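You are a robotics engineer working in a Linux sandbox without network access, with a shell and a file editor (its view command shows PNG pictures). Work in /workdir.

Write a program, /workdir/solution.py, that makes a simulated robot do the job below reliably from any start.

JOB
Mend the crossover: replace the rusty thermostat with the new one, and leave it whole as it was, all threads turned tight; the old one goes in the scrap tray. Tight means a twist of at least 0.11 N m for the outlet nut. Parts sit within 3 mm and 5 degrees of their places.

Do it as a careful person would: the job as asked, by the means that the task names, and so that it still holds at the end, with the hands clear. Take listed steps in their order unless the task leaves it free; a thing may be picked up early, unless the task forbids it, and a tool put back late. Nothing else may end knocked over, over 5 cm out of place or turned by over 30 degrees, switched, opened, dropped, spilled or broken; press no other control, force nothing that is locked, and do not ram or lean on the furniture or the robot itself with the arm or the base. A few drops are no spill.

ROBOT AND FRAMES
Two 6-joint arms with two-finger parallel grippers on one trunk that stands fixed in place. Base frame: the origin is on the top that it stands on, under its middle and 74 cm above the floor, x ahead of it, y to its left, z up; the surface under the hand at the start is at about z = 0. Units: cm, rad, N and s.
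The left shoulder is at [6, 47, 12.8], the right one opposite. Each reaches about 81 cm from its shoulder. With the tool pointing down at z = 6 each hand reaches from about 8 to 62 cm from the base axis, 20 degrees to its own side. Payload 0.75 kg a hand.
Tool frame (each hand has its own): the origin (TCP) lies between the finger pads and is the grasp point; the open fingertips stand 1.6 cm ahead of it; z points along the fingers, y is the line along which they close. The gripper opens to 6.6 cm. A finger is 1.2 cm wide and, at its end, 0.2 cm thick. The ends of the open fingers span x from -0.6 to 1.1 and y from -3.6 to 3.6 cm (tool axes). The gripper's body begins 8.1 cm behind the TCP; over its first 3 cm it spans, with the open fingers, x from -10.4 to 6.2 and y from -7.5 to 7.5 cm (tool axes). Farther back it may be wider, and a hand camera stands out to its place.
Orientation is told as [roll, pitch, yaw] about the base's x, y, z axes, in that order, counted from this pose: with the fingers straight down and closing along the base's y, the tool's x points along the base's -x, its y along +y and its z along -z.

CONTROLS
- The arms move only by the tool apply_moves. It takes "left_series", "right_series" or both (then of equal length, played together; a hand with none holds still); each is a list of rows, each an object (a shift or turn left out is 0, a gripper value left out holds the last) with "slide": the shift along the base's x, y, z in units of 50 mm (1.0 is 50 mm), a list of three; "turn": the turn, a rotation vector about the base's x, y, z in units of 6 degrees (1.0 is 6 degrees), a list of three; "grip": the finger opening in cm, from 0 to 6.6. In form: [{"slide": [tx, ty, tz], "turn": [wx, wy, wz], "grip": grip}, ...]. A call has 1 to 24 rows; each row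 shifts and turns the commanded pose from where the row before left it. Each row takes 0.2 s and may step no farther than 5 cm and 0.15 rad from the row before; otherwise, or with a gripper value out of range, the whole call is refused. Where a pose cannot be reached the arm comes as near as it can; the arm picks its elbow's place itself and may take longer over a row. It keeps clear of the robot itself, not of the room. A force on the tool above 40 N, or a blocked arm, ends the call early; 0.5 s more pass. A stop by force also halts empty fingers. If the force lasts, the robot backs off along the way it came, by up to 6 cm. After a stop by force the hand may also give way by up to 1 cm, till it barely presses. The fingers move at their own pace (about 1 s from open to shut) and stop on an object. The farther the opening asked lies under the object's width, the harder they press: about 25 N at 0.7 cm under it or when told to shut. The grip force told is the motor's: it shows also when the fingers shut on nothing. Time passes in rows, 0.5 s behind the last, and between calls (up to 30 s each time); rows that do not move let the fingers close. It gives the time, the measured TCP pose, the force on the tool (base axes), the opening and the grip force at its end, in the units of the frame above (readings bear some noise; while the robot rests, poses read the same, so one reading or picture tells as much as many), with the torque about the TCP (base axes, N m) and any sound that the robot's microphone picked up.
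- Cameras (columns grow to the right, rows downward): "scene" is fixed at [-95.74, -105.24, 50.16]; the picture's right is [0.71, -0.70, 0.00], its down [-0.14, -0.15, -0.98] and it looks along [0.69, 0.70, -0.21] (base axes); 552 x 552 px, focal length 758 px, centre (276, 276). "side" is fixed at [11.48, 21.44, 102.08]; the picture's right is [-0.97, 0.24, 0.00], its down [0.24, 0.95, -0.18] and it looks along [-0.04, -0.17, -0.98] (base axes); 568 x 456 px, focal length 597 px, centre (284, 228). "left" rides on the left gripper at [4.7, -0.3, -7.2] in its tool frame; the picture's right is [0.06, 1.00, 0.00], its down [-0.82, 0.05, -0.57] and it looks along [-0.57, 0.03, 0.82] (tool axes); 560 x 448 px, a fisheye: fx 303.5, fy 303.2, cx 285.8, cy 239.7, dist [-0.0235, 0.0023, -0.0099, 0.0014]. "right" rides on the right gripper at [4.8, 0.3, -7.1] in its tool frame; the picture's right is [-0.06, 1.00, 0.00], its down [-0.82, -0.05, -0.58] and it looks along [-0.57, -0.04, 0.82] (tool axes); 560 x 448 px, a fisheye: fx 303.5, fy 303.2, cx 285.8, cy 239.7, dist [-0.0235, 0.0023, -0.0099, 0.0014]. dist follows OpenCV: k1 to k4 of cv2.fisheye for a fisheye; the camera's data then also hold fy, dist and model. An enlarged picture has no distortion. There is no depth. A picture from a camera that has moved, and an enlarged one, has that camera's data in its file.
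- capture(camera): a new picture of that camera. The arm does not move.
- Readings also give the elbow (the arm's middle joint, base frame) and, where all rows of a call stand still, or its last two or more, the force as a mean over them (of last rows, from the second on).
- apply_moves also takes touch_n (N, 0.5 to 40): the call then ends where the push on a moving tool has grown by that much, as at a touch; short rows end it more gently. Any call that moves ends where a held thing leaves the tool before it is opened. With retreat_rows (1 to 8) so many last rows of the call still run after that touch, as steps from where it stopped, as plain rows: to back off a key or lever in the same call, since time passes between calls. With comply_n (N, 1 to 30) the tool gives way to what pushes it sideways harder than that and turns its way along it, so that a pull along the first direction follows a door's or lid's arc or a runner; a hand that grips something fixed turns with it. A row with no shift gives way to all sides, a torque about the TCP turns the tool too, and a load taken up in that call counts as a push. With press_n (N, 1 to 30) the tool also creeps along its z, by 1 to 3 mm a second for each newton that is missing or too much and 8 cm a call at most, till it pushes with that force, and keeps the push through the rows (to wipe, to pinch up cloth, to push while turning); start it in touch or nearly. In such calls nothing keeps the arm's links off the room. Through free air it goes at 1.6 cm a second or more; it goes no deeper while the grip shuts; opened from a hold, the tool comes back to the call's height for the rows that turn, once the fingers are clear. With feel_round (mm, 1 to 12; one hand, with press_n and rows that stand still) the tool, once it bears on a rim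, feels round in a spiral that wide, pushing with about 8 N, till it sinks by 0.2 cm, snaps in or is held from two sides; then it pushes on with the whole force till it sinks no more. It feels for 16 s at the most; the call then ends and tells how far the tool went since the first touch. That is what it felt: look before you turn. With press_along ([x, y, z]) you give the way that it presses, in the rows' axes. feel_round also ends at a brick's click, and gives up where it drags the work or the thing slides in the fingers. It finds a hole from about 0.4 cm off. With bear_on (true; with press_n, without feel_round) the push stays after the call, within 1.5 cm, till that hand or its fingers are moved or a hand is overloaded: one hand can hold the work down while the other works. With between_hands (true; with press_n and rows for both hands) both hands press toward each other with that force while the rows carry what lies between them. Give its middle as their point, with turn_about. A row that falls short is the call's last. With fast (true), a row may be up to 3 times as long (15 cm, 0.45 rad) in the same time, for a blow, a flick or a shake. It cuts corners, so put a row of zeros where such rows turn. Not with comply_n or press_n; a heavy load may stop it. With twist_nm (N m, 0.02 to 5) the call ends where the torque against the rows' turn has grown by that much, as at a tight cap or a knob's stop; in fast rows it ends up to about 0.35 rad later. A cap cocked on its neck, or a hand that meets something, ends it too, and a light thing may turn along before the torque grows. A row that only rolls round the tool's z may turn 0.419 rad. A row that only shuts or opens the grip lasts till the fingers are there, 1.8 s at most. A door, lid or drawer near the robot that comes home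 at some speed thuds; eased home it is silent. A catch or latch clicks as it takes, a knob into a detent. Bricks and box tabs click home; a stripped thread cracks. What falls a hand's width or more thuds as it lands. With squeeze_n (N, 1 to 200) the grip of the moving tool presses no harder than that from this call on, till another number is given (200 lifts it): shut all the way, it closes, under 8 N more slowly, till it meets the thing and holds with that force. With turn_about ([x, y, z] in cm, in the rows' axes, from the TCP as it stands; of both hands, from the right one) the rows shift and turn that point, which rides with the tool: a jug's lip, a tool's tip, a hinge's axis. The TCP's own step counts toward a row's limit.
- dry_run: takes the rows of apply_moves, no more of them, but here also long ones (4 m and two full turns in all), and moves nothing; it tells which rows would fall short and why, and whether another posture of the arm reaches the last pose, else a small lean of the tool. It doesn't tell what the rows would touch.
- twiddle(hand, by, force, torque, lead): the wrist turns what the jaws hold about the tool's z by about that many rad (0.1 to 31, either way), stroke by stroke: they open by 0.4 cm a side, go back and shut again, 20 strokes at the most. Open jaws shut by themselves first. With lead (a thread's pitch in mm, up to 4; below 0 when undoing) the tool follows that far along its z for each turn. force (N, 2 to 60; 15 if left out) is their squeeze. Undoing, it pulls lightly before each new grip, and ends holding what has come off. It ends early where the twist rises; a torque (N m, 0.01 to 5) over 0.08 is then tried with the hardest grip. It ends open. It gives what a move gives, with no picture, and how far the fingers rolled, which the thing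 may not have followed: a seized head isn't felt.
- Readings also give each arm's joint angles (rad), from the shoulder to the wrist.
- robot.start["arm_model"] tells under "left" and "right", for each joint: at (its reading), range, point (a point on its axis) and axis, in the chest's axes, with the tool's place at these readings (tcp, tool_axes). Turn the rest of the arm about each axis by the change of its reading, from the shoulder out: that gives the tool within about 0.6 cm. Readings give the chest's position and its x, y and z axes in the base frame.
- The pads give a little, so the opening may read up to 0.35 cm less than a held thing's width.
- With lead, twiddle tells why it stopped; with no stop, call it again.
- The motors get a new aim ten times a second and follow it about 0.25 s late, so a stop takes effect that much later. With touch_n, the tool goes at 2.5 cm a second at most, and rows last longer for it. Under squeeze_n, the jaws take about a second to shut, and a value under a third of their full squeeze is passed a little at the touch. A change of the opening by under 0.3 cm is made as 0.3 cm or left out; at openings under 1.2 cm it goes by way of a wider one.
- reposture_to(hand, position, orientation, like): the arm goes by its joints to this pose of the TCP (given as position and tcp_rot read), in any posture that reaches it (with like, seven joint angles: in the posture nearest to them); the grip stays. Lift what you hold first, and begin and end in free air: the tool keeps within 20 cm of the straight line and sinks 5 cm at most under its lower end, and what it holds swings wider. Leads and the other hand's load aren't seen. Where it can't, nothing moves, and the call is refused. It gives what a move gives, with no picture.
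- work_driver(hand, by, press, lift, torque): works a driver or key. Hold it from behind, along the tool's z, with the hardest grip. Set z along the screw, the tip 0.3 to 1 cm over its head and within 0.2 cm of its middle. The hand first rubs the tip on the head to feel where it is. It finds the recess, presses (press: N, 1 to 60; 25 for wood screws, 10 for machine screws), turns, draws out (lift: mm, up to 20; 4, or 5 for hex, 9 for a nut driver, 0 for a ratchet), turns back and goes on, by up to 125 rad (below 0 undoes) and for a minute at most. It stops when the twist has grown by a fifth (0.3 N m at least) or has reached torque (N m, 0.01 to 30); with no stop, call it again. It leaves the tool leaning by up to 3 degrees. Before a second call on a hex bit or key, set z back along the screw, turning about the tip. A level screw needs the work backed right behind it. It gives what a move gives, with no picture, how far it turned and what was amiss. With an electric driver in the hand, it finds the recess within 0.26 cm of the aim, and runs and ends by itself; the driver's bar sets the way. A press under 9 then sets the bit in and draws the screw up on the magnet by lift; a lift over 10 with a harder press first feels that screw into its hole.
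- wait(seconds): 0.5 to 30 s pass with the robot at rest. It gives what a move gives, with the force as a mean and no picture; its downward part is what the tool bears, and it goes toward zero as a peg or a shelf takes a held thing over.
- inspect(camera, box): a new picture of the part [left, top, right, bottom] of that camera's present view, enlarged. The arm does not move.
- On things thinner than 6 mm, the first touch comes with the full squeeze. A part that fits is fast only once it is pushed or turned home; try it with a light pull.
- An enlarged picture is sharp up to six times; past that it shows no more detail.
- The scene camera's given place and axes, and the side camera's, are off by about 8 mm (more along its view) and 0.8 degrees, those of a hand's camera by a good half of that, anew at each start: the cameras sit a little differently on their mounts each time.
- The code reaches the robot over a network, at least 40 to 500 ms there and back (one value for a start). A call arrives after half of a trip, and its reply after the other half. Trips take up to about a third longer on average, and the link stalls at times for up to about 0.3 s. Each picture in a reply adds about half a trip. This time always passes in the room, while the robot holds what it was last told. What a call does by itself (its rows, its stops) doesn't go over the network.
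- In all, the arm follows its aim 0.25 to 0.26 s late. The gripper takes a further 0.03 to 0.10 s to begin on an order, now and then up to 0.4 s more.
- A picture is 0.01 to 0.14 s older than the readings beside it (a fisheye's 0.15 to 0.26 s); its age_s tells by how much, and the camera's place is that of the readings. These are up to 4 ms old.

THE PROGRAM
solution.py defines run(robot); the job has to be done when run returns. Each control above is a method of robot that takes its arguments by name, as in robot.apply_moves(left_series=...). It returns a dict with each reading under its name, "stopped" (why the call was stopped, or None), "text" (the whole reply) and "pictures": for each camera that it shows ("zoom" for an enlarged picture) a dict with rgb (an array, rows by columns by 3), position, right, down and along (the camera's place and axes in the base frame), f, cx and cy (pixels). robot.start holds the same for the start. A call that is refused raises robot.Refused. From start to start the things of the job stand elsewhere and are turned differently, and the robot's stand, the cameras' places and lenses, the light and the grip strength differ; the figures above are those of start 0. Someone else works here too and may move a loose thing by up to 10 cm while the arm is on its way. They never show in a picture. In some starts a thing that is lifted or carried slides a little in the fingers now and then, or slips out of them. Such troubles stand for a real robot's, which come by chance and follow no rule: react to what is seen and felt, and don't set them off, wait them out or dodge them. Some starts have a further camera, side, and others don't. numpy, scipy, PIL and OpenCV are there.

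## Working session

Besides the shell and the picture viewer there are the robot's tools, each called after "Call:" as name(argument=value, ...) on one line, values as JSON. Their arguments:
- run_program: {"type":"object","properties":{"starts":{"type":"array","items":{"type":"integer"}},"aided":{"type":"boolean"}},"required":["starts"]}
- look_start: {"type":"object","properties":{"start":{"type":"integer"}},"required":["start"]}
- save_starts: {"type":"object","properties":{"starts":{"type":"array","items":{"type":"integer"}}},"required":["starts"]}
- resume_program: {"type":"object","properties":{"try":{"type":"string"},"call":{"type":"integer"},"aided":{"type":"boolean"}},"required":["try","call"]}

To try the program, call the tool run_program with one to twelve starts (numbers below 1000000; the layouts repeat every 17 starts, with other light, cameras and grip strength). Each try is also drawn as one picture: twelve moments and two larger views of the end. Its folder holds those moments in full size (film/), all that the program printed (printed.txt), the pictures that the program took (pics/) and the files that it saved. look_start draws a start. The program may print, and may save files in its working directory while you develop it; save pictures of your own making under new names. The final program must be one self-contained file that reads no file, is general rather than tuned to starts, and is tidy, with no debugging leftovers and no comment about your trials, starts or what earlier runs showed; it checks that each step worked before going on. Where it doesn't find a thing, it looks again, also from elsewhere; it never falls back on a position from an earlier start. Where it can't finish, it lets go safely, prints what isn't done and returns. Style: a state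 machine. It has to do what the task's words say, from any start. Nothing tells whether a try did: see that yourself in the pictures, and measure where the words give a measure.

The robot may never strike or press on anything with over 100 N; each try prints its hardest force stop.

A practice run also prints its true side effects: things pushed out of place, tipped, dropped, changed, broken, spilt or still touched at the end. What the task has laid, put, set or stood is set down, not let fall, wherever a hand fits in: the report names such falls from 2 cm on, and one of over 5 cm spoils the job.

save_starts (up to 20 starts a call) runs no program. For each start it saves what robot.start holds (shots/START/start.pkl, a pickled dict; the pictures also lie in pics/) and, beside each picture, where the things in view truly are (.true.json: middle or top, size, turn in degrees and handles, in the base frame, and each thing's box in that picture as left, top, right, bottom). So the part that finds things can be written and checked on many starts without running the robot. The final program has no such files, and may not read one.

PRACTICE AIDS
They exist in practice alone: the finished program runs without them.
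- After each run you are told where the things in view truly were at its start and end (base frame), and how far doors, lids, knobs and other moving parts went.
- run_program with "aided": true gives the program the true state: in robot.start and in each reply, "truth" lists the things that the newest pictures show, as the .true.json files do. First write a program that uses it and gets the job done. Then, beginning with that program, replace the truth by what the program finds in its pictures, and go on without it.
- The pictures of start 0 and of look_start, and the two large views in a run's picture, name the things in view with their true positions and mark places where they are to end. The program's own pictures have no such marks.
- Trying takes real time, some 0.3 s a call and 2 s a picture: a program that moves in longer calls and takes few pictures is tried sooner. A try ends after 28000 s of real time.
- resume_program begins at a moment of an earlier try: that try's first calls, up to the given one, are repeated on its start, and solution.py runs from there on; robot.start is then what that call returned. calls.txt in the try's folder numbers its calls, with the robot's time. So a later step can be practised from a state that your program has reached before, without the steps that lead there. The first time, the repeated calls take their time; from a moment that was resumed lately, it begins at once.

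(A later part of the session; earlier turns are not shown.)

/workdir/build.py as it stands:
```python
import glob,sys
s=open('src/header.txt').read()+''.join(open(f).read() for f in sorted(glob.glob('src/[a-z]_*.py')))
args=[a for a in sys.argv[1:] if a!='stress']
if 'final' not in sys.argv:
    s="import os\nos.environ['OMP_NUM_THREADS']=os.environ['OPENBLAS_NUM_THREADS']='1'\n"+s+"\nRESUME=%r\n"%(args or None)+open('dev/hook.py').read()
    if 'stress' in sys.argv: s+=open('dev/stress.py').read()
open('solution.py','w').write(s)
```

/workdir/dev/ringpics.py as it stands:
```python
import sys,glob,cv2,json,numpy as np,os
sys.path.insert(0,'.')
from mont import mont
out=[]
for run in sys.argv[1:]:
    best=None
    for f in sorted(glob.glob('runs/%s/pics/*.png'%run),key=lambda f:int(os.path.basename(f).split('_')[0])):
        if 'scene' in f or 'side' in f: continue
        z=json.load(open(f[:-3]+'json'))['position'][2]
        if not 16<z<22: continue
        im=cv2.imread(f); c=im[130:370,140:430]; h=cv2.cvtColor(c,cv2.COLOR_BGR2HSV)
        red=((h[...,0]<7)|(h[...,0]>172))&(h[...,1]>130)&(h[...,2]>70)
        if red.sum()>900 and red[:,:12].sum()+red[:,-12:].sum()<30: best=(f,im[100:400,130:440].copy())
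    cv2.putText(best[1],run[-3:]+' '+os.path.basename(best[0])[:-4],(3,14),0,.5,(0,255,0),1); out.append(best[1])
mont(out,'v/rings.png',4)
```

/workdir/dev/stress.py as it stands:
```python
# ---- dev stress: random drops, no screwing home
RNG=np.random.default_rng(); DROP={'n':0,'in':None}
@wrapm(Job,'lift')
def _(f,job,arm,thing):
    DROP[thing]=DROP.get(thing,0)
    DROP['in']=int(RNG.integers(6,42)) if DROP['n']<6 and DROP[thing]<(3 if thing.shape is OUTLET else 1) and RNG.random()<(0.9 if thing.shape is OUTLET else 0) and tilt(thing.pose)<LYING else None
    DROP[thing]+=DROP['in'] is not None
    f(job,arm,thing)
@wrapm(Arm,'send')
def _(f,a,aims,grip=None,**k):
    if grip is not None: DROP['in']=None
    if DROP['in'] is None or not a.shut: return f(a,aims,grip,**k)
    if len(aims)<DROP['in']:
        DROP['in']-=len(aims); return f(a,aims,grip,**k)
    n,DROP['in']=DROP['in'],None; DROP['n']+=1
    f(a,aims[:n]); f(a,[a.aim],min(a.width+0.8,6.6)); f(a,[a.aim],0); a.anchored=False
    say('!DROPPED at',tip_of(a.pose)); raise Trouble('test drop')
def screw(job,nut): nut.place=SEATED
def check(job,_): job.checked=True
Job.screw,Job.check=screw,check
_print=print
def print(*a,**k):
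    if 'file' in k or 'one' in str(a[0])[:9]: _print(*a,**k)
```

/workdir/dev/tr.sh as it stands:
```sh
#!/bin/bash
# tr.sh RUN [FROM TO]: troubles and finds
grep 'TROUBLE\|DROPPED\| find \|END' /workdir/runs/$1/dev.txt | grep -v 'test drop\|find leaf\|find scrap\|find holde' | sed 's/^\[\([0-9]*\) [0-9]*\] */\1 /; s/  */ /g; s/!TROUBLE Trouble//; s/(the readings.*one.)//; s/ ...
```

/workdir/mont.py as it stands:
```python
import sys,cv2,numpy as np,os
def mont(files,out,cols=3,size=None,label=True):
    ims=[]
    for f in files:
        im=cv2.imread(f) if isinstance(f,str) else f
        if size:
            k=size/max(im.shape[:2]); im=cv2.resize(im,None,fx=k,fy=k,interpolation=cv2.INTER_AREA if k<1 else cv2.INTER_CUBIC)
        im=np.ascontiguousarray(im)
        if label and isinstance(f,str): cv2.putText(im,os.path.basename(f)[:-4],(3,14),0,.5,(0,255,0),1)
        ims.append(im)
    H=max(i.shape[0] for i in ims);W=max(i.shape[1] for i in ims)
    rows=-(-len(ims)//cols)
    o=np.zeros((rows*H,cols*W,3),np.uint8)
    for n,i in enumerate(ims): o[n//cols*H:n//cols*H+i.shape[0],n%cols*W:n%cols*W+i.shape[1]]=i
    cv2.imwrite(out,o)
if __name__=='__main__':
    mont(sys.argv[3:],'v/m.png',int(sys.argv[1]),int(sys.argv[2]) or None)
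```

Call:
run_program(starts=[336,337,338,339,340,341], aided=true)

```text
start 336: the program ran to its end; ended at 1001 s after 437 calls; force stops 0; side effects: none; picture: runs/066_start336/film.png
truly, at the start (base frame, cm): new thermostat middle [3.5, -11.5, 2.3], turned -92.0 degrees; water outlet middle [17.1, -2.7, 11.2], turned -84.0 degrees; outlet nut middle [15.9, 2.8, 8.7], turned -84.0 degrees; outlet nut middle [17.1, -8.3, 8.7], turned -84.0 degrees; scrap top [10.1, 25.7, 0.3], turned -84.0 degrees; thermostat leaflet middle [44.3, -9.5, 13.1], turned -96.0 degrees; thermostat holder middle [14.7, -30.1, 1.5], turned -84.0 degrees; scrap tray middle [10.1, 25.7, 1.6], turned -84.0 degrees
truly, at the end (base frame, cm): new thermostat middle [16.4, -2.8, 6.5], turned -86.0 degrees; water outlet middle [17.1, -2.7, 11.2], turned -84.0 degrees; outlet nut middle [15.9, 2.8, 9.4], turned 95.0 degrees; outlet nut middle [17.1, -8.3, 9.4], turned 35.0 degrees; rusty thermostat middle [10.1, 25.7, 2.7], turned -82.0 degrees; scrap top [10.1, 25.7, 0.3], turned -84.0 degrees; thermostat holder middle [14.7, -30.1, 1.5], turned -84.0 degrees; scrap tray middle [10.1, 25.7, 1.6], turned -84.0 degrees; thermostat leaflet middle [44.3, -9.5, 13.1], turned -96.0 degrees
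Done: the new thermostat is in, both nuts are tight, the old one is in the tray.

start 337: the program ran to its end; ended at 984 s after 514 calls; force stops 0; side effects: none; picture: runs/066_start337/film.png
truly, at the start (base frame, cm): new thermostat middle [30.1, 19.2, 2.2], turned -130.0 degrees; water outlet middle [16.6, 8.4, 11.2], turned 83.0 degrees; outlet nut middle [16.5, 2.8, 8.7], turned 83.0 degrees; outlet nut middle [17.8, 13.9, 8.7], turned 83.0 degrees; scrap top [17.2, -20.8, 0.2], turned 83.0 degrees; thermostat holder middle [24.7, 34.7, 1.4], turned 83.0 degrees; scrap tray middle [17.2, -20.8, 1.5], turned 83.0 degrees
truly, at the end (base frame, cm): new thermostat middle [17.2, 8.3, 6.4], turned -97.0 degrees; water outlet middle [16.6, 8.4, 11.2], turned 83.0 degrees; outlet nut middle [16.5, 2.8, 9.3], turned 84.0 degrees; outlet nut middle [17.8, 13.9, 9.3], turned -98.0 degrees; rusty thermostat middle [17.4, -20.7, 2.6], turned 85.0 degrees; scrap top [17.2, -20.8, 0.2], turned 83.0 degrees; thermostat holder middle [24.7, 34.7, 1.4], turned 83.0 degrees; scrap tray middle [17.2, -20.8, 1.5], turned 83.0 degrees
Done: the new thermostat is in, both nuts are tight, the old one is in the tray.

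start 338: the program ran to its end; ended at 1063 s after 506 calls; force stops 0; side effects: none; picture: runs/066_start338/film.png
truly, at the start (base frame, cm): new thermostat middle [25.2, -21.7, 2.2], turned -10.0 degrees; water outlet middle [17.6, -3.8, 11.1], turned -86.0 degrees; outlet nut middle [16.6, 1.8, 8.7], turned -86.0 degrees; outlet nut middle [17.4, -9.4, 8.7], turned -86.0 degrees; scrap top [11.4, 24.9, 0.2], turned -86.0 degrees; thermostat leaflet middle [45.2, -5.2, 13.1], turned -78.0 degrees; thermostat holder middle [14.4, -31.1, 1.4], turned -86.0 degrees; scrap tray middle [11.4, 24.9, 1.5], turned -86.0 degrees
truly, at the end (base frame, cm): new thermostat middle [17.0, -3.8, 6.4], turned 93.0 degrees; water outlet middle [17.6, -3.7, 11.1], turned -86.0 degrees; outlet nut middle [16.6, 1.8, 9.3], turned -146.0 degrees; outlet nut middle [17.4, -9.4, 9.3], turned 33.0 degrees; rusty thermostat middle [11.5, 24.8, 2.6], turned -84.0 degrees; scrap top [11.4, 24.8, 0.2], turned -86.0 degrees; thermostat holder middle [14.4, -31.1, 1.4], turned -86.0 degrees; scrap tray middle [11.4, 24.8, 1.5], turned -86.0 degrees; thermostat leaflet middle [45.2, -5.2, 13.1], turned -78.0 degrees
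Done: the new thermostat is in, both nuts are tight, the old one is in the tray.

start 339: the program ran to its end; ended at 1213 s after 652 calls; force stops 0; side effects: none; picture: runs/066_start339/film.png
truly, at the start (base frame, cm): new thermostat middle [18.0, 27.7, 2.2], turned -87.0 degrees; water outlet middle [12.5, -0.6, 11.3], turned 99.0 degrees; outlet nut middle [14.0, -6.0, 8.8], turned 99.0 degrees; outlet nut middle [12.2, 5.0, 8.8], turned 99.0 degrees; scrap top [21.1, -28.6, 0.4], turned 99.0 degrees; thermostat holder middle [22.4, 20.5, 1.6], turned 136.0 degrees; scrap tray middle [21.1, -28.6, 1.7], turned 99.0 degrees
truly, at the end (base frame, cm): new thermostat middle [13.1, -0.6, 6.6], turned 100.0 degrees; water outlet middle [12.5, -0.6, 11.3], turned 99.0 degrees; outlet nut middle [14.0, -6.0, 9.5], turned -21.0 degrees; outlet nut middle [12.2, 5.0, 9.5], turned -142.0 degrees; rusty thermostat middle [21.1, -28.5, 2.8], turned 100.0 degrees; scrap top [21.1, -28.6, 0.4], turned 99.0 degrees; scrap tray middle [21.1, -28.6, 1.7], turned 99.0 degrees; thermostat holder middle [22.4, 20.5, 1.6], turned 136.0 degrees
Done: the new thermostat is in, both nuts are tight, the old one is in the tray.

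start 340: the program ran to its end; ended at 1112 s after 535 calls; force stops 0; side effects: none; picture: runs/066_start340/film.png
truly, at the start (base frame, cm): new thermostat middle [5.1, -14.9, 1.9], turned 15.0 degrees; water outlet middle [20.5, -2.5, 10.8], turned -92.0 degrees; outlet nut middle [20.1, 3.1, 8.3], turned -92.0 degrees; outlet nut middle [19.7, -8.1, 8.3], turned -92.0 degrees; scrap top [17.5, 26.6, -0.1], turned -92.0 degrees; thermostat leaflet middle [47.2, -6.9, 12.7], turned -102.0 degrees; scrap tray middle [17.5, 26.6, 1.2], turned -92.0 degrees; thermostat holder middle [14.4, -29.3, 1.1], turned -92.0 degrees
truly, at the end (base frame, cm): new thermostat middle [19.9, -2.5, 6.1], turned 87.0 degrees; water outlet middle [20.5, -2.6, 10.8], turned -92.0 degrees; outlet nut middle [20.1, 3.1, 9.0], turned 148.0 degrees; outlet nut middle [19.7, -8.1, 9.0], turned -94.0 degrees; rusty thermostat middle [17.6, 26.5, 2.3], turned -91.0 degrees; scrap top [17.5, 26.6, -0.1], turned -92.0 degrees; thermostat holder middle [14.4, -29.3, 1.1], turned -92.0 degrees; scrap tray middle [17.5, 26.6, 1.2], turned -92.0 degrees; thermostat leaflet middle [47.2, -6.9, 12.7], turned -102.0 degrees
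Done: the new thermostat is in, both nuts are tight, the old one is in the tray.

start 341: the program ran to its end; ended at 1262 s after 604 calls; force stops 0; side effects: none; picture: runs/066_start341/film.png
truly, at the start (base frame, cm): new thermostat middle [25.1, -34.2, 1.6], turned 67.0 degrees; water outlet middle [15.8, -4.6, 10.5], turned -92.0 degrees; outlet nut middle [15.4, 1.0, 8.0], turned -92.0 degrees; outlet nut middle [15.1, -10.2, 8.0], turned -92.0 degrees; scrap top [12.6, 24.5, -0.4], turned -92.0 degrees; thermostat leaflet middle [36.1, -4.0, 12.4], turned -91.0 degrees; thermostat holder middle [10.0, -31.4, 0.8], turned -92.0 degrees; scrap tray middle [12.6, 24.5, 0.9], turned -92.0 degrees
truly, at the end (base frame, cm): new thermostat middle [15.3, -4.5, 5.8], turned 88.0 degrees; water outlet middle [15.9, -4.5, 10.5], turned -92.0 degrees; outlet nut middle [15.4, 1.0, 8.7], turned 89.0 degrees; outlet nut middle [15.1, -10.2, 8.7], turned -92.0 degrees; rusty thermostat middle [12.6, 24.3, 2.0], turned -90.0 degrees; scrap top [12.6, 24.5, -0.4], turned -92.0 degrees; thermostat holder middle [10.0, -31.4, 0.8], turned -92.0 degrees; scrap tray middle [12.6, 24.5, 0.9], turned -92.0 degrees; thermostat leaflet middle [36.5, -4.0, 12.4], turned -91.0 degrees
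Done: the new thermostat is in, both nuts are tight, the old one is in the tray.
```

```bash
cd /workdir && for r in runs/066_*; do echo "== $r drops $(grep -c DROPPED $r/dev.txt)"; bash dev/tr.sh $(basename $r) | grep -v 'find\|DROPPED' | cut -c1-100 | head -8; done; python3 build.py final
```

```text
== runs/066_start336 drops 1
437 # END cpu 101
== runs/066_start337 drops 3
370 (the water outlet has slid in the fingers) [fit, check_hold]
514 # END cpu 112
== runs/066_start338 drops 3
506 # END cpu 106
== runs/066_start339 drops 3
395 (the water outlet is not where it was) [take, close_in, confirm]
416 (the water outlet has slid in the fingers) [fit, check_hold]
549 (the outlet nut does not go into its place) [fit]
554 (the outlet nut has slid in the fingers) [fit, check_hold]
652 # END cpu 115
== runs/066_start340 drops 3
294 (stopped in row 5 (right hand): the held thing left the tool [fit, travel, follow, send]
382 (the water outlet has slid in the fingers) [fit, check_hold]
535 # END cpu 120
== runs/066_start341 drops 3
412 (the water outlet is not where it was) [take, close_in, confirm]
604 # END cpu 162
```

```bash
cd /workdir && python3 build.py final && cp solution.py dev/final_067.py && grep -c "pickle\|truth\|DROP\|imwrite\|open(" solution.py; tail -3 solution.py
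```

```text
0

def run(robot):
    Job(robot).run()
```

Call:
run_program(starts=[500,501,502,503,504,505])

```text
start 500: the program ran to its end; ended at 1246 s after 667 calls; force stops 0; side effects: none; picture: runs/067_start500/film.png
truly, at the start (base frame, cm): new thermostat middle [27.7, -18.8, 2.0], turned 71.0 degrees; water outlet middle [17.9, -5.3, 11.1], turned -95.0 degrees; outlet nut middle [17.8, 0.3, 8.6], turned -95.0 degrees; outlet nut middle [16.9, -10.8, 8.6], turned -95.0 degrees; scrap top [16.3, 24.0, 0.2], turned -95.0 degrees; thermostat leaflet middle [45.0, -9.4, 13.0], turned -104.0 degrees; thermostat holder middle [10.7, -31.8, 1.4], turned -95.0 degrees; scrap tray middle [16.3, 24.0, 1.5], turned -95.0 degrees
truly, at the end (base frame, cm): new thermostat middle [17.4, -5.2, 6.4], turned -95.0 degrees; water outlet middle [18.0, -5.2, 11.1], turned -95.0 degrees; outlet nut middle [17.8, 0.3, 8.6], turned 12.0 degrees; outlet nut middle [16.9, -10.8, 8.6], turned 136.0 degrees; rusty thermostat middle [16.4, 24.0, 2.6], turned -93.0 degrees; scrap top [16.3, 23.9, 0.2], turned -95.0 degrees; thermostat holder middle [10.7, -31.8, 1.4], turned -95.0 degrees; scrap tray middle [16.3, 23.9, 1.5], turned -95.0 degrees; thermostat leaflet middle [45.0, -9.4, 13.0], turned -104.0 degrees
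Done: the new thermostat is in, both nuts are tight, the old one is in the tray.

start 501: the program ran to its end; ended at 1244 s after 665 calls; force stops 0; side effects: none; picture: runs/067_start501/film.png
truly, at the start (base frame, cm): new thermostat middle [17.3, -20.3, 1.8], turned 155.0 degrees; water outlet middle [16.9, -1.4, 10.7], turned -79.0 degrees; outlet nut middle [15.2, 4.0, 8.2], turned -79.0 degrees; outlet nut middle [17.4, -7.0, 8.2], turned -79.0 degrees; scrap top [7.1, 26.2, -0.2], turned -79.0 degrees; thermostat leaflet middle [44.0, 15.4, 12.6], turned -83.0 degrees; thermostat holder middle [17.3, -28.8, 1.0], turned -79.0 degrees; scrap tray middle [7.1, 26.2, 1.1], turned -79.0 degrees
truly, at the end (base frame, cm): new thermostat middle [16.4, -1.5, 6.0], turned -79.0 degrees; water outlet middle [16.9, -1.3, 10.7], turned -78.0 degrees; outlet nut middle [15.2, 4.0, 8.2], turned -29.0 degrees; outlet nut middle [17.4, -7.0, 8.2], turned 93.0 degrees; rusty thermostat middle [7.3, 26.1, 2.2], turned -78.0 degrees; scrap top [7.1, 26.2, -0.2], turned -79.0 degrees; thermostat holder middle [17.3, -28.8, 1.0], turned -79.0 degrees; thermostat leaflet middle [44.0, 15.4, 12.6], turned -83.0 degrees; scrap tray middle [7.1, 26.2, 1.1], turned -79.0 degrees
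fit: the nut has not caught its thread
fit: the outlet nut has slid in the fingers
Done: the new thermostat is in, both nuts are tight, the old one is in the tray.

start 502: the program ran to its end; ended at 1100 s after 625 calls; force stops 0; side effects: none; picture: runs/067_start502/film.png
truly, at the start (base frame, cm): new thermostat middle [26.4, 31.9, 1.7], turned -159.0 degrees; water outlet middle [14.4, -1.1, 10.6], turned 98.0 degrees; outlet nut middle [15.7, -6.6, 8.1], turned 98.0 degrees; outlet nut middle [14.2, 4.5, 8.1], turned 98.0 degrees; scrap top [22.3, -29.3, -0.3], turned 98.0 degrees; scrap tray middle [22.3, -29.3, 1.0], turned 98.0 degrees; thermostat holder middle [15.7, 26.3, 0.9], turned 98.0 degrees
truly, at the end (base frame, cm): new thermostat middle [14.9, -1.1, 5.9], turned -84.0 degrees; water outlet middle [14.4, -1.2, 10.6], turned 98.0 degrees; outlet nut middle [15.7, -6.6, 8.1], turned 148.0 degrees; outlet nut middle [14.2, 4.5, 8.1], turned -90.0 degrees; rusty thermostat middle [22.4, -29.2, 2.1], turned 100.0 degrees; scrap top [22.4, -29.3, -0.3], turned 98.0 degrees; scrap tray middle [22.4, -29.3, 1.0], turned 98.0 degrees; thermostat holder middle [15.7, 26.3, 0.9], turned 98.0 degrees
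Done: the new thermostat is in, both nuts are tight, the old one is in the tray.

start 503: the program ran to its end; ended at 1231 s after 649 calls; force stops 0; side effects: none; picture: runs/067_start503/film.png
truly, at the start (base frame, cm): new thermostat middle [25.6, -23.3, 1.5], turned -132.0 degrees; water outlet middle [19.9, -0.6, 10.5], turned -86.0 degrees; outlet nut middle [19.0, 4.9, 8.0], turned -86.0 degrees; outlet nut middle [19.7, -6.2, 8.0], turned -86.0 degrees; scrap top [14.0, 28.1, -0.5], turned -86.0 degrees; thermostat leaflet middle [45.4, -1.9, 12.4], turned -77.0 degrees; thermostat holder middle [16.6, -27.9, 0.7], turned -86.0 degrees; scrap tray middle [14.0, 28.1, 0.8], turned -86.0 degrees
truly, at the end (base frame, cm): new thermostat middle [19.4, -0.6, 5.7], turned -87.0 degrees; water outlet middle [20.0, -0.6, 10.5], turned -86.0 degrees; outlet nut middle [19.0, 4.9, 8.0], turned -152.0 degrees; outlet nut middle [19.7, -6.2, 8.0], turned 131.0 degrees; rusty thermostat middle [14.1, 28.0, 1.9], turned -86.0 degrees; scrap top [14.0, 28.1, -0.5], turned -86.0 degrees; thermostat holder middle [16.6, -27.9, 0.7], turned -86.0 degrees; scrap tray middle [14.0, 28.1, 0.8], turned -86.0 degrees; thermostat leaflet middle [45.4, -1.9, 12.4], turned -77.0 degrees
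Done: the new thermostat is in, both nuts are tight, the old one is in the tray.

start 504: the program ran to its end; ended at 1382 s after 660 calls; force stops 0; side effects: none; picture: runs/067_start504/film.png
truly, at the start (base frame, cm): new thermostat middle [26.4, -23.5, 1.6], turned 15.0 degrees; water outlet middle [18.5, -2.2, 10.5], turned -84.0 degrees; outlet nut middle [17.4, 3.4, 8.0], turned -84.0 degrees; outlet nut middle [18.4, -7.8, 8.0], turned -84.0 degrees; scrap top [11.6, 26.3, -0.4], turned -84.0 degrees; thermostat leaflet middle [40.6, 3.5, 12.4], turned -78.0 degrees; thermostat holder middle [16.0, -29.5, 0.8], turned -84.0 degrees; scrap tray middle [11.6, 26.3, 0.9], turned -84.0 degrees
truly, at the end (base frame, cm): new thermostat middle [17.9, -2.2, 5.8], turned 95.0 degrees; water outlet middle [18.5, -2.1, 10.5], turned -84.0 degrees; outlet nut middle [17.4, 3.4, 8.0], turned -93.0 degrees; outlet nut middle [18.4, -7.8, 8.0], turned -94.0 degrees; rusty thermostat middle [11.7, 26.2, 2.0], turned -86.0 degrees; scrap top [11.6, 26.3, -0.4], turned -84.0 degrees; thermostat holder middle [16.0, -29.5, 0.8], turned -84.0 degrees; scrap tray middle [11.6, 26.3, 0.9], turned -84.0 degrees; thermostat leaflet middle [40.6, 3.5, 12.4], turned -78.0 degrees
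Done: the new thermostat is in, both nuts are tight, the old one is in the tray.

start 505: the program ran to its end; ended at 1188 s after 620 calls; force stops 0; side effects: none; picture: runs/067_start505/film.png
truly, at the start (base frame, cm): new thermostat middle [25.1, -28.7, 1.7], turned 50.0 degrees; water outlet middle [20.1, -3.9, 10.6], turned -94.0 degrees; outlet nut middle [19.9, 1.8, 8.1], turned -94.0 degrees; outlet nut middle [19.1, -9.4, 8.1], turned -94.0 degrees; scrap top [18.1, 25.4, -0.3], turned -94.0 degrees; thermostat leaflet middle [46.2, 1.4, 12.5], turned -75.0 degrees; scrap tray middle [18.1, 25.4, 1.0], turned -94.0 degrees; thermostat holder middle [13.1, -30.4, 0.9], turned -94.0 degrees
truly, at the end (base frame, cm): new thermostat middle [19.6, -3.8, 5.9], turned 86.0 degrees; water outlet middle [20.1, -3.8, 10.6], turned -94.0 degrees; outlet nut middle [19.9, 1.8, 8.1], turned 135.0 degrees; outlet nut middle [19.1, -9.4, 8.1], turned -103.0 degrees; rusty thermostat middle [18.1, 25.4, 2.1], turned -93.0 degrees; scrap top [18.1, 25.4, -0.3], turned -94.0 degrees; thermostat holder middle [13.1, -30.4, 0.9], turned -94.0 degrees; scrap tray middle [18.1, 25.4, 1.0], turned -94.0 degrees; thermostat leaflet middle [46.2, 1.4, 12.5], turned -75.0 degrees
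Done: the new thermostat is in, both nuts are tight, the old one is in the tray.
```

Call:
run_program(starts=[506,507,508,509,510,511])

```text
start 506: the program ran to its end; ended at 1210 s after 633 calls; force stops 0; side effects: none; picture: runs/068_start506/film.png
truly, at the start (base frame, cm): new thermostat middle [3.5, -11.5, 2.3], turned -92.0 degrees; water outlet middle [17.1, -2.7, 11.3], turned -84.0 degrees; outlet nut middle [15.9, 2.8, 8.8], turned -84.0 degrees; outlet nut middle [17.1, -8.3, 8.8], turned -84.0 degrees; scrap top [10.1, 25.7, 0.3], turned -84.0 degrees; thermostat leaflet middle [44.3, -9.5, 13.2], turned -96.0 degrees; thermostat holder middle [14.8, -30.1, 1.5], turned -84.0 degrees; scrap tray middle [10.1, 25.7, 1.6], turned -84.0 degrees
truly, at the end (base frame, cm): new thermostat middle [16.5, -2.7, 6.5], turned -85.0 degrees; water outlet middle [17.1, -2.8, 11.3], turned -84.0 degrees; outlet nut middle [15.9, 2.8, 8.8], turned 20.0 degrees; outlet nut middle [17.1, -8.3, 8.8], turned 145.0 degrees; rusty thermostat middle [10.2, 25.8, 2.7], turned -82.0 degrees; scrap top [10.1, 25.7, 0.3], turned -84.0 degrees; thermostat holder middle [14.8, -30.1, 1.5], turned -84.0 degrees; scrap tray middle [10.1, 25.7, 1.6], turned -84.0 degrees; thermostat leaflet middle [44.3, -9.5, 13.2], turned -96.0 degrees
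Done: the new thermostat is in, both nuts are tight, the old one is in the tray.

start 507: the program ran to its end; ended at 1166 s after 666 calls; force stops 0; side effects: none; picture: runs/068_start507/film.png
truly, at the start (base frame, cm): new thermostat middle [30.1, 19.2, 2.3], turned -130.0 degrees; water outlet middle [16.6, 8.4, 11.3], turned 83.0 degrees; outlet nut middle [16.5, 2.8, 8.8], turned 83.0 degrees; outlet nut middle [17.8, 13.9, 8.8], turned 83.0 degrees; scrap top [17.2, -20.8, 0.3], turned 83.0 degrees; thermostat holder middle [24.7, 34.7, 1.5], turned 83.0 degrees; scrap tray middle [17.2, -20.8, 1.6], turned 83.0 degrees
truly, at the end (base frame, cm): new thermostat middle [17.2, 8.4, 6.5], turned -95.0 degrees; water outlet middle [16.6, 8.4, 11.3], turned 83.0 degrees; outlet nut middle [16.5, 2.8, 8.8], turned -107.0 degrees; outlet nut middle [17.8, 13.9, 8.8], turned -47.0 degrees; rusty thermostat middle [17.3, -20.7, 2.7], turned 83.0 degrees; scrap top [17.2, -20.8, 0.3], turned 83.0 degrees; thermostat holder middle [24.7, 34.7, 1.5], turned 83.0 degrees; scrap tray middle [17.2, -20.8, 1.6], turned 83.0 degrees
Done: the new thermostat is in, both nuts are tight, the old one is in the tray.

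start 508: the program ran to its end; ended at 1233 s after 639 calls; force stops 0; side effects: none; picture: runs/068_start508/film.png
truly, at the start (base frame, cm): new thermostat middle [25.2, -21.7, 1.5], turned -10.0 degrees; water outlet middle [17.6, -3.8, 10.4], turned -86.0 degrees; outlet nut middle [16.6, 1.8, 7.9], turned -86.0 degrees; outlet nut middle [17.4, -9.4, 7.9], turned -86.0 degrees; scrap top [11.4, 24.9, -0.5], turned -86.0 degrees; thermostat leaflet middle [45.2, -5.2, 12.3], turned -78.0 degrees; thermostat holder middle [14.4, -31.1, 0.7], turned -86.0 degrees; scrap tray middle [11.4, 24.9, 0.8], turned -86.0 degrees
truly, at the end (base frame, cm): new thermostat middle [17.0, -3.8, 5.7], turned 93.0 degrees; water outlet middle [17.6, -3.7, 10.4], turned -86.0 degrees; outlet nut middle [16.6, 1.8, 7.9], turned 22.0 degrees; outlet nut middle [17.4, -9.4, 7.9], turned -95.0 degrees; rusty thermostat middle [11.6, 24.8, 1.9], turned -84.0 degrees; scrap top [11.4, 24.8, -0.5], turned -86.0 degrees; thermostat holder middle [14.4, -31.1, 0.7], turned -86.0 degrees; scrap tray middle [11.4, 24.8, 0.8], turned -86.0 degrees; thermostat leaflet middle [45.2, -5.2, 12.3], turned -78.0 degrees
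Done: the new thermostat is in, both nuts are tight, the old one is in the tray.

start 509: the program ran to its end; ended at 1340 s after 687 calls; force stops 0; side effects: none; picture: runs/068_start509/film.png
truly, at the start (base frame, cm): new thermostat middle [18.0, 27.7, 1.8], turned -87.0 degrees; water outlet middle [12.5, -0.6, 10.9], turned 99.0 degrees; outlet nut middle [14.0, -6.0, 8.4], turned 99.0 degrees; outlet nut middle [12.2, 5.0, 8.4], turned 99.0 degrees; scrap top [21.1, -28.6, 0.0], turned 99.0 degrees; thermostat holder middle [22.4, 20.5, 1.2], turned 136.0 degrees; scrap tray middle [21.1, -28.6, 1.3], turned 99.0 degrees
truly, at the end (base frame, cm): new thermostat middle [13.1, -0.5, 6.2], turned -82.0 degrees; water outlet middle [12.5, -0.7, 10.9], turned 99.0 degrees; outlet nut middle [14.0, -6.0, 8.4], turned 151.0 degrees; outlet nut middle [12.2, 5.0, 8.4], turned 86.0 degrees; rusty thermostat middle [21.4, -28.6, 2.4], turned 100.0 degrees; scrap top [21.1, -28.6, 0.0], turned 99.0 degrees; scrap tray middle [21.1, -28.6, 1.3], turned 99.0 degrees; thermostat holder middle [22.4, 20.5, 1.2], turned 136.0 degrees
Done: the new thermostat is in, both nuts are tight, the old one is in the tray.

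start 510: the program ran to its end; ended at 1196 s after 650 calls; force stops 1, the hardest at 40 N; side effects: none; picture: runs/068_start510/film.png
truly, at the start (base frame, cm): new thermostat middle [5.1, -14.9, 2.4], turned 15.0 degrees; water outlet middle [20.5, -2.5, 11.3], turned -92.0 degrees; outlet nut middle [20.1, 3.1, 8.8], turned -92.0 degrees; outlet nut middle [19.7, -8.1, 8.8], turned -92.0 degrees; scrap top [17.5, 26.6, 0.4], turned -92.0 degrees; thermostat leaflet middle [47.2, -6.9, 13.2], turned -102.0 degrees; scrap tray middle [17.5, 26.6, 1.7], turned -92.0 degrees; thermostat holder middle [14.4, -29.3, 1.6], turned -92.0 degrees
truly, at the end (base frame, cm): new thermostat middle [20.0, -2.5, 6.6], turned 86.0 degrees; water outlet middle [20.5, -2.6, 11.3], turned -92.0 degrees; outlet nut middle [20.1, 3.1, 8.8], turned 17.0 degrees; outlet nut middle [19.7, -8.1, 8.8], turned -41.0 degrees; rusty thermostat middle [17.7, 26.6, 2.8], turned -93.0 degrees; scrap top [17.5, 26.6, 0.4], turned -92.0 degrees; thermostat holder middle [14.4, -29.3, 1.6], turned -92.0 degrees; scrap tray middle [17.5, 26.6, 1.7], turned -92.0 degrees; thermostat leaflet middle [47.2, -6.9, 13.2], turned -102.0 degrees
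Done: the new thermostat is in, both nuts are tight, the old one is in the tray.

start 511: the program ran to its end; ended at 1183 s after 664 calls; force stops 0; side effects: none; picture: runs/068_start511/film.png
truly, at the start (base frame, cm): new thermostat middle [25.1, -34.3, 2.4], turned 67.0 degrees; water outlet middle [15.8, -4.6, 11.3], turned -92.0 degrees; outlet nut middle [15.4, 1.0, 8.8], turned -92.0 degrees; outlet nut middle [15.1, -10.2, 8.8], turned -92.0 degrees; scrap top [12.6, 24.5, 0.4], turned -92.0 degrees; thermostat leaflet middle [36.1, -4.0, 13.2], turned -91.0 degrees; thermostat holder middle [10.0, -31.4, 1.6], turned -92.0 degrees; scrap tray middle [12.6, 24.5, 1.7], turned -92.0 degrees
truly, at the end (base frame, cm): new thermostat middle [15.3, -4.5, 6.6], turned 90.0 degrees; water outlet middle [15.8, -4.5, 11.3], turned -92.0 degrees; outlet nut middle [15.4, 1.0, 8.8], turned -104.0 degrees; outlet nut middle [15.1, -10.2, 8.8], turned 138.0 degrees; rusty thermostat middle [12.7, 24.3, 2.8], turned -90.0 degrees; scrap top [12.6, 24.5, 0.4], turned -92.0 degrees; thermostat holder middle [10.0, -31.4, 1.6], turned -92.0 degrees; scrap tray middle [12.6, 24.5, 1.7], turned -92.0 degrees; thermostat leaflet middle [36.1, -4.0, 13.2], turned -91.0 degrees
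take: the water outlet is not where it was
Done: the new thermostat is in, both nuts are tight, the old one is in the tray.
```

Call:
run_program(starts=[512,513,514,515,516])

```text
start 512: the program ran to its end; ended at 1238 s after 668 calls; force stops 0; side effects: none; picture: runs/069_start512/film.png
truly, at the start (base frame, cm): new thermostat middle [18.8, -18.9, 1.5], turned 95.0 degrees; water outlet middle [20.2, -0.5, 10.4], turned -88.0 degrees; outlet nut middle [19.4, 5.0, 8.0], turned -88.0 degrees; outlet nut middle [19.9, -6.2, 8.0], turned -88.0 degrees; scrap top [15.1, 28.3, -0.5], turned -88.0 degrees; thermostat leaflet middle [47.6, -6.6, 12.4], turned -75.0 degrees; thermostat holder middle [16.2, -27.7, 0.7], turned -88.0 degrees; scrap tray middle [15.1, 28.3, 0.8], turned -88.0 degrees
truly, at the end (base frame, cm): new thermostat middle [19.7, -0.5, 5.7], turned -88.0 degrees; water outlet middle [20.3, -0.5, 10.4], turned -88.0 degrees; outlet nut middle [19.4, 5.0, 8.0], turned -38.0 degrees; outlet nut middle [19.9, -6.2, 8.0], turned 144.0 degrees; rusty thermostat middle [15.2, 28.3, 1.9], turned -87.0 degrees; scrap top [15.1, 28.3, -0.5], turned -88.0 degrees; thermostat holder middle [16.2, -27.7, 0.7], turned -88.0 degrees; scrap tray middle [15.1, 28.3, 0.8], turned -88.0 degrees; thermostat leaflet middle [47.6, -6.6, 12.4], turned -75.0 degrees
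Done: the new thermostat is in, both nuts are tight, the old one is in the tray.

start 513: the program ran to its end; ended at 1243 s after 617 calls; force stops 0; side effects: none; picture: runs/069_start513/film.png
truly, at the start (base frame, cm): new thermostat middle [21.1, -22.0, 2.4], turned 154.0 degrees; water outlet middle [17.1, -3.9, 11.3], turned -94.0 degrees; outlet nut middle [16.9, 1.7, 8.8], turned -94.0 degrees; outlet nut middle [16.1, -9.5, 8.8], turned -94.0 degrees; scrap top [15.1, 25.3, 0.4], turned -94.0 degrees; thermostat leaflet middle [45.3, -5.4, 13.3], turned -101.0 degrees; thermostat holder middle [10.1, -30.5, 1.6], turned -94.0 degrees; scrap tray middle [15.1, 25.3, 1.7], turned -94.0 degrees
truly, at the end (base frame, cm): new thermostat middle [16.5, -3.9, 6.6], turned -96.0 degrees; water outlet middle [17.1, -3.9, 11.3], turned -94.0 degrees; outlet nut middle [16.9, 1.7, 8.8], turned 15.0 degrees; outlet nut middle [16.1, -9.5, 8.8], turned 136.0 degrees; rusty thermostat middle [15.2, 25.2, 2.8], turned -93.0 degrees; scrap top [15.1, 25.3, 0.4], turned -94.0 degrees; scrap tray middle [15.1, 25.3, 1.7], turned -94.0 degrees; thermostat holder middle [10.1, -30.5, 1.6], turned -94.0 degrees; thermostat leaflet middle [45.3, -5.4, 13.3], turned -101.0 degrees
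Done: the new thermostat is in, both nuts are tight, the old one is in the tray.

start 514: the program ran to its end; ended at 1126 s after 630 calls; force stops 0; side effects: none; picture: runs/069_start514/film.png
truly, at the start (base frame, cm): new thermostat middle [17.9, -17.6, 2.0], turned -25.0 degrees; water outlet middle [16.5, 0.4, 11.0], turned -76.0 degrees; outlet nut middle [14.7, 5.7, 8.5], turned -76.0 degrees; outlet nut middle [17.3, -5.2, 8.5], turned -76.0 degrees; scrap top [5.8, 27.6, 0.0], turned -76.0 degrees; thermostat leaflet middle [43.0, 17.8, 12.9], turned -69.0 degrees; thermostat holder middle [17.9, -27.0, 1.2], turned -76.0 degrees; scrap tray middle [5.8, 27.6, 1.3], turned -76.0 degrees
truly, at the end (base frame, cm): new thermostat middle [16.0, 0.3, 6.2], turned 103.0 degrees; water outlet middle [16.5, 0.5, 11.0], turned -76.0 degrees; outlet nut middle [14.7, 5.7, 8.5], turned -25.0 degrees; outlet nut middle [17.3, -5.2, 8.5], turned -101.0 degrees; rusty thermostat middle [5.9, 27.6, 2.4], turned -122.0 degrees; scrap top [5.8, 27.6, 0.0], turned -76.0 degrees; thermostat holder middle [17.9, -27.0, 1.2], turned -76.0 degrees; thermostat leaflet middle [43.0, 17.8, 12.9], turned -69.0 degrees; scrap tray middle [5.8, 27.6, 1.3], turned -76.0 degrees
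Done: the new thermostat is in, both nuts are tight, the old one is in the tray.

start 515: the program ran to its end; ended at 1255 s after 634 calls; force stops 0; side effects: none; picture: runs/069_start515/film.png
truly, at the start (base frame, cm): new thermostat middle [13.9, -21.6, 2.1], turned -154.0 degrees; water outlet middle [20.7, -4.7, 11.1], turned -97.0 degrees; outlet nut middle [20.8, 0.9, 8.6], turned -97.0 degrees; outlet nut middle [19.4, -10.2, 8.6], turned -97.0 degrees; scrap top [20.2, 24.6, 0.1], turned -97.0 degrees; thermostat leaflet middle [40.3, -17.1, 13.0], turned -107.0 degrees; thermostat holder middle [12.3, -30.9, 1.3], turned -97.0 degrees; scrap tray middle [20.2, 24.6, 1.4], turned -97.0 degrees
truly, at the end (base frame, cm): new thermostat middle [20.1, -4.6, 6.3], turned -98.0 degrees; water outlet middle [20.7, -4.8, 11.1], turned -97.0 degrees; outlet nut middle [20.8, 0.9, 8.6], turned 13.0 degrees; outlet nut middle [19.4, -10.2, 8.6], turned 71.0 degrees; rusty thermostat middle [20.3, 24.4, 2.5], turned -95.0 degrees; scrap top [20.2, 24.6, 0.1], turned -97.0 degrees; thermostat holder middle [12.3, -30.9, 1.3], turned -97.0 degrees; scrap tray middle [20.2, 24.6, 1.4], turned -97.0 degrees; thermostat leaflet middle [40.3, -17.1, 13.0], turned -107.0 degrees
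Done: the new thermostat is in, both nuts are tight, the old one is in the tray.

start 516: the program ran to its end; ended at 1378 s after 677 calls; force stops 0; side effects: none; picture: runs/069_start516/film.png
truly, at the start (base frame, cm): new thermostat middle [20.0, 23.8, 1.8], turned -155.0 degrees; water outlet middle [12.7, 4.5, 10.7], turned 85.0 degrees; outlet nut middle [12.8, -1.2, 8.2], turned 85.0 degrees; outlet nut middle [13.7, 10.0, 8.2], turned 85.0 degrees; scrap top [14.3, -24.8, -0.2], turned 85.0 degrees; thermostat holder middle [20.0, 30.9, 1.0], turned 85.0 degrees; scrap tray middle [14.3, -24.8, 1.1], turned 85.0 degrees
truly, at the end (base frame, cm): new thermostat middle [13.2, 4.5, 6.0], turned -98.0 degrees; water outlet middle [12.7, 4.4, 10.7], turned 85.0 degrees; outlet nut middle [12.8, -1.2, 8.2], turned 73.0 degrees; outlet nut middle [13.7, 10.0, 8.2], turned 134.0 degrees; rusty thermostat middle [14.3, -24.8, 2.2], turned 86.0 degrees; scrap top [14.3, -24.7, -0.2], turned 85.0 degrees; thermostat holder middle [20.0, 30.9, 1.0], turned 85.0 degrees; scrap tray middle [14.3, -24.7, 1.1], turned 85.0 degrees
Done: the new thermostat is in, both nuts are tight, the old one is in the tray.
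```

```bash
cd /workdir && cmp solution.py dev/final_067.py && echo "solution.py is the tested final build" && python3 dev/ringpics.py $(cd runs; ls -d 06[789]_*) && python3 - <<'EOF'
import cv2,glob,sys
sys.path.insert(0,'.')
from mont import mont
im=cv2.imread('v/rings.png'); cv2.imwrite('v/rings_final.png',cv2.resize(im,None,fx=.7,fy=.7,interpolation=cv2.INTER_AREA))
ims=[]
for r in sorted(glob.glob('runs/06[789]_*')):
    im=cv2.imread(sorted(glob.glob(r+'/film/*'))[-1]); im=cv2.resize(im,(260,260),interpolation=cv2.INTER_AREA); cv2.putText(im,r[-3:],(3,14),0,.5,(0,255,0),1); ims.append(im)
mont(ims,'v/ends_final.png',6)
EOF
```

```text
solution.py is the tested final build
```

View /workdir/v/rings_final.png

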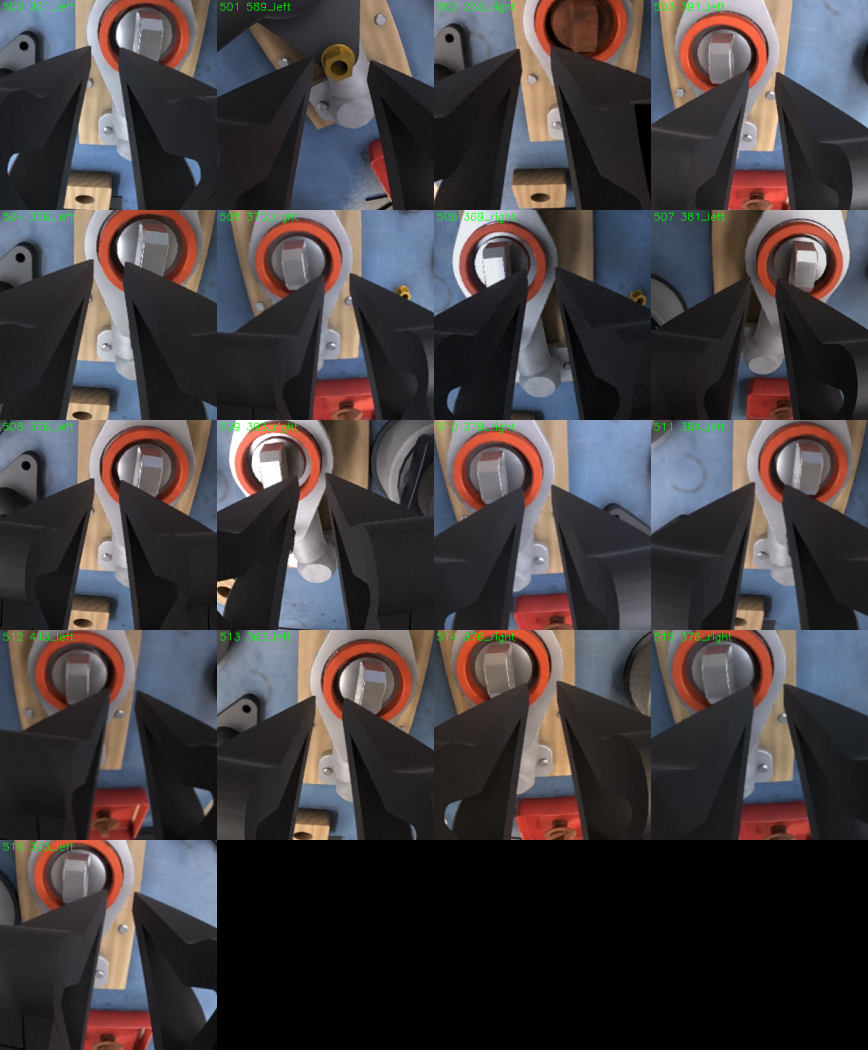

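View /workdir/v/ends_final.png

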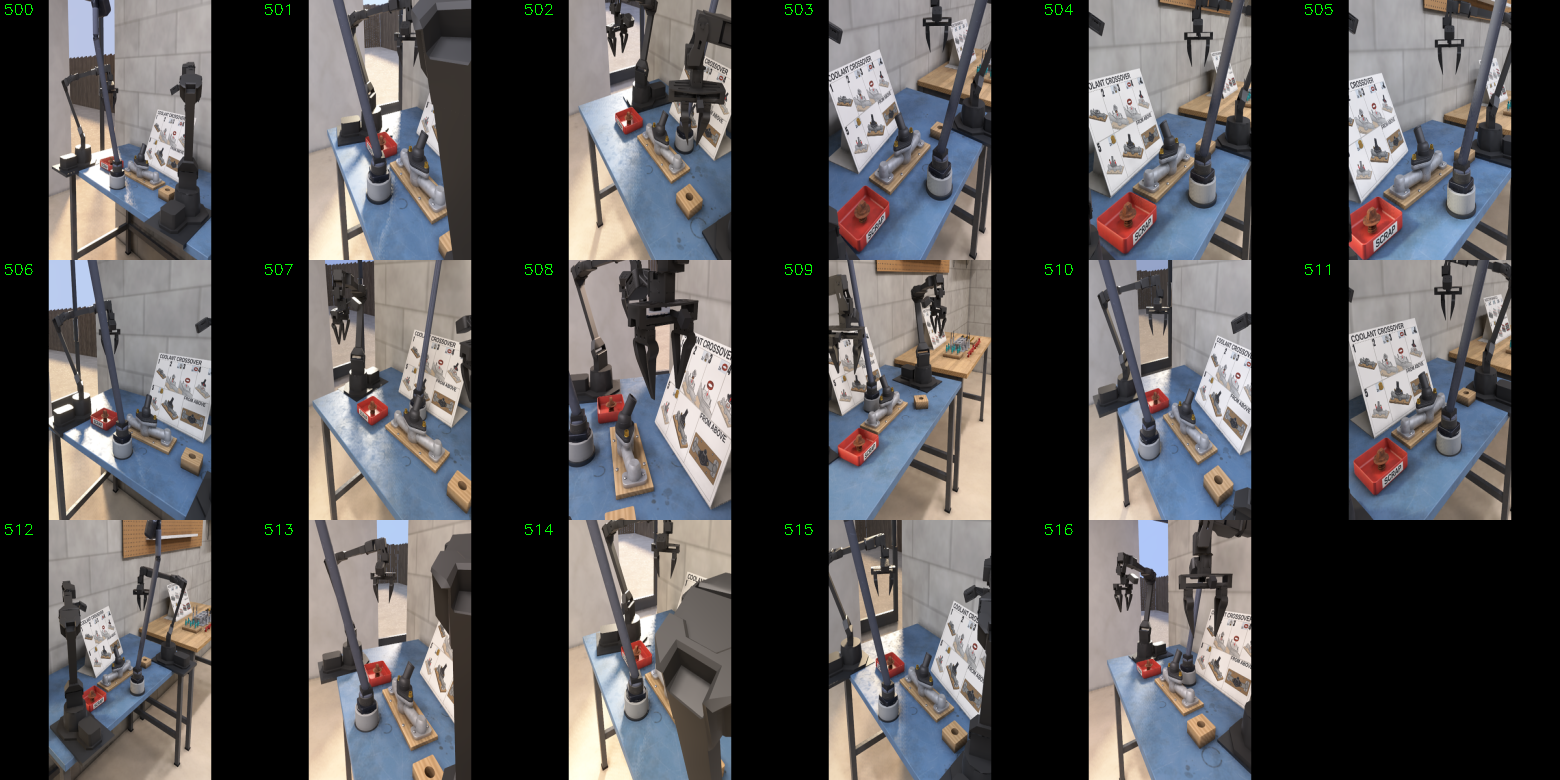

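```bash
cd /workdir && python3 mont.py 6 210 $(for r in 067_start501 067_start502; do ls runs/$r/pics/*.png | awk -F/ '{split($NF,a,"_"); if (a[1]>=362 && a[1]<=405) print}'; done)
```

```text
(no output)
```

View /workdir/v/m.png

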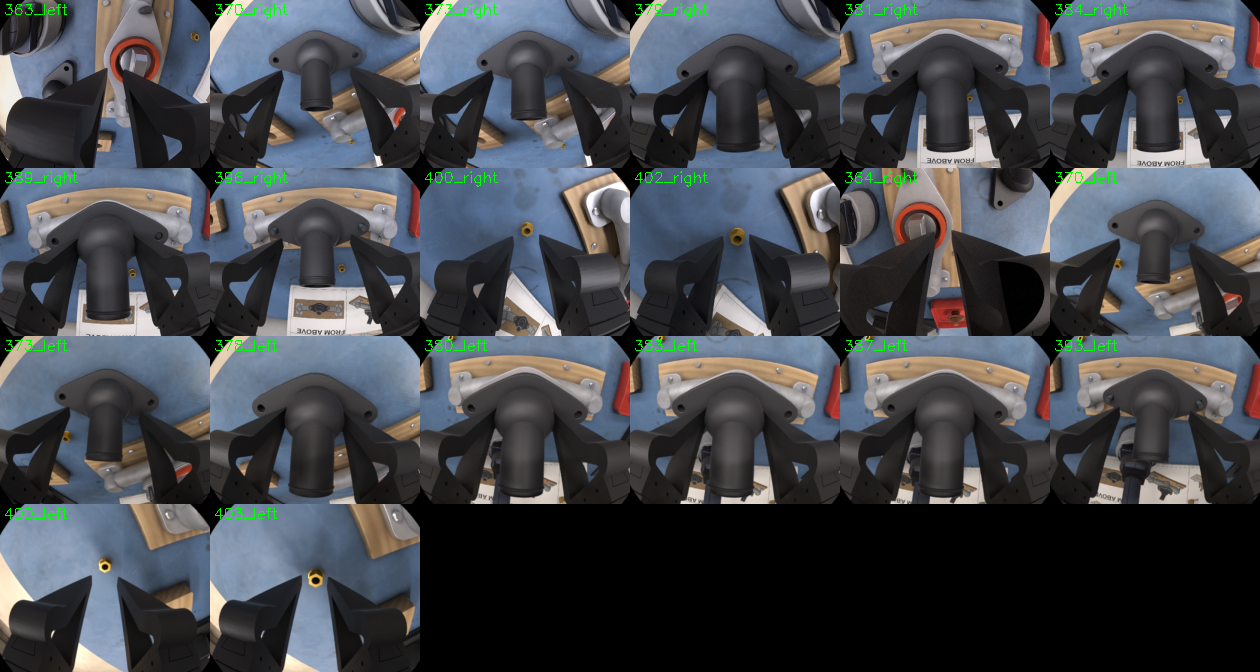

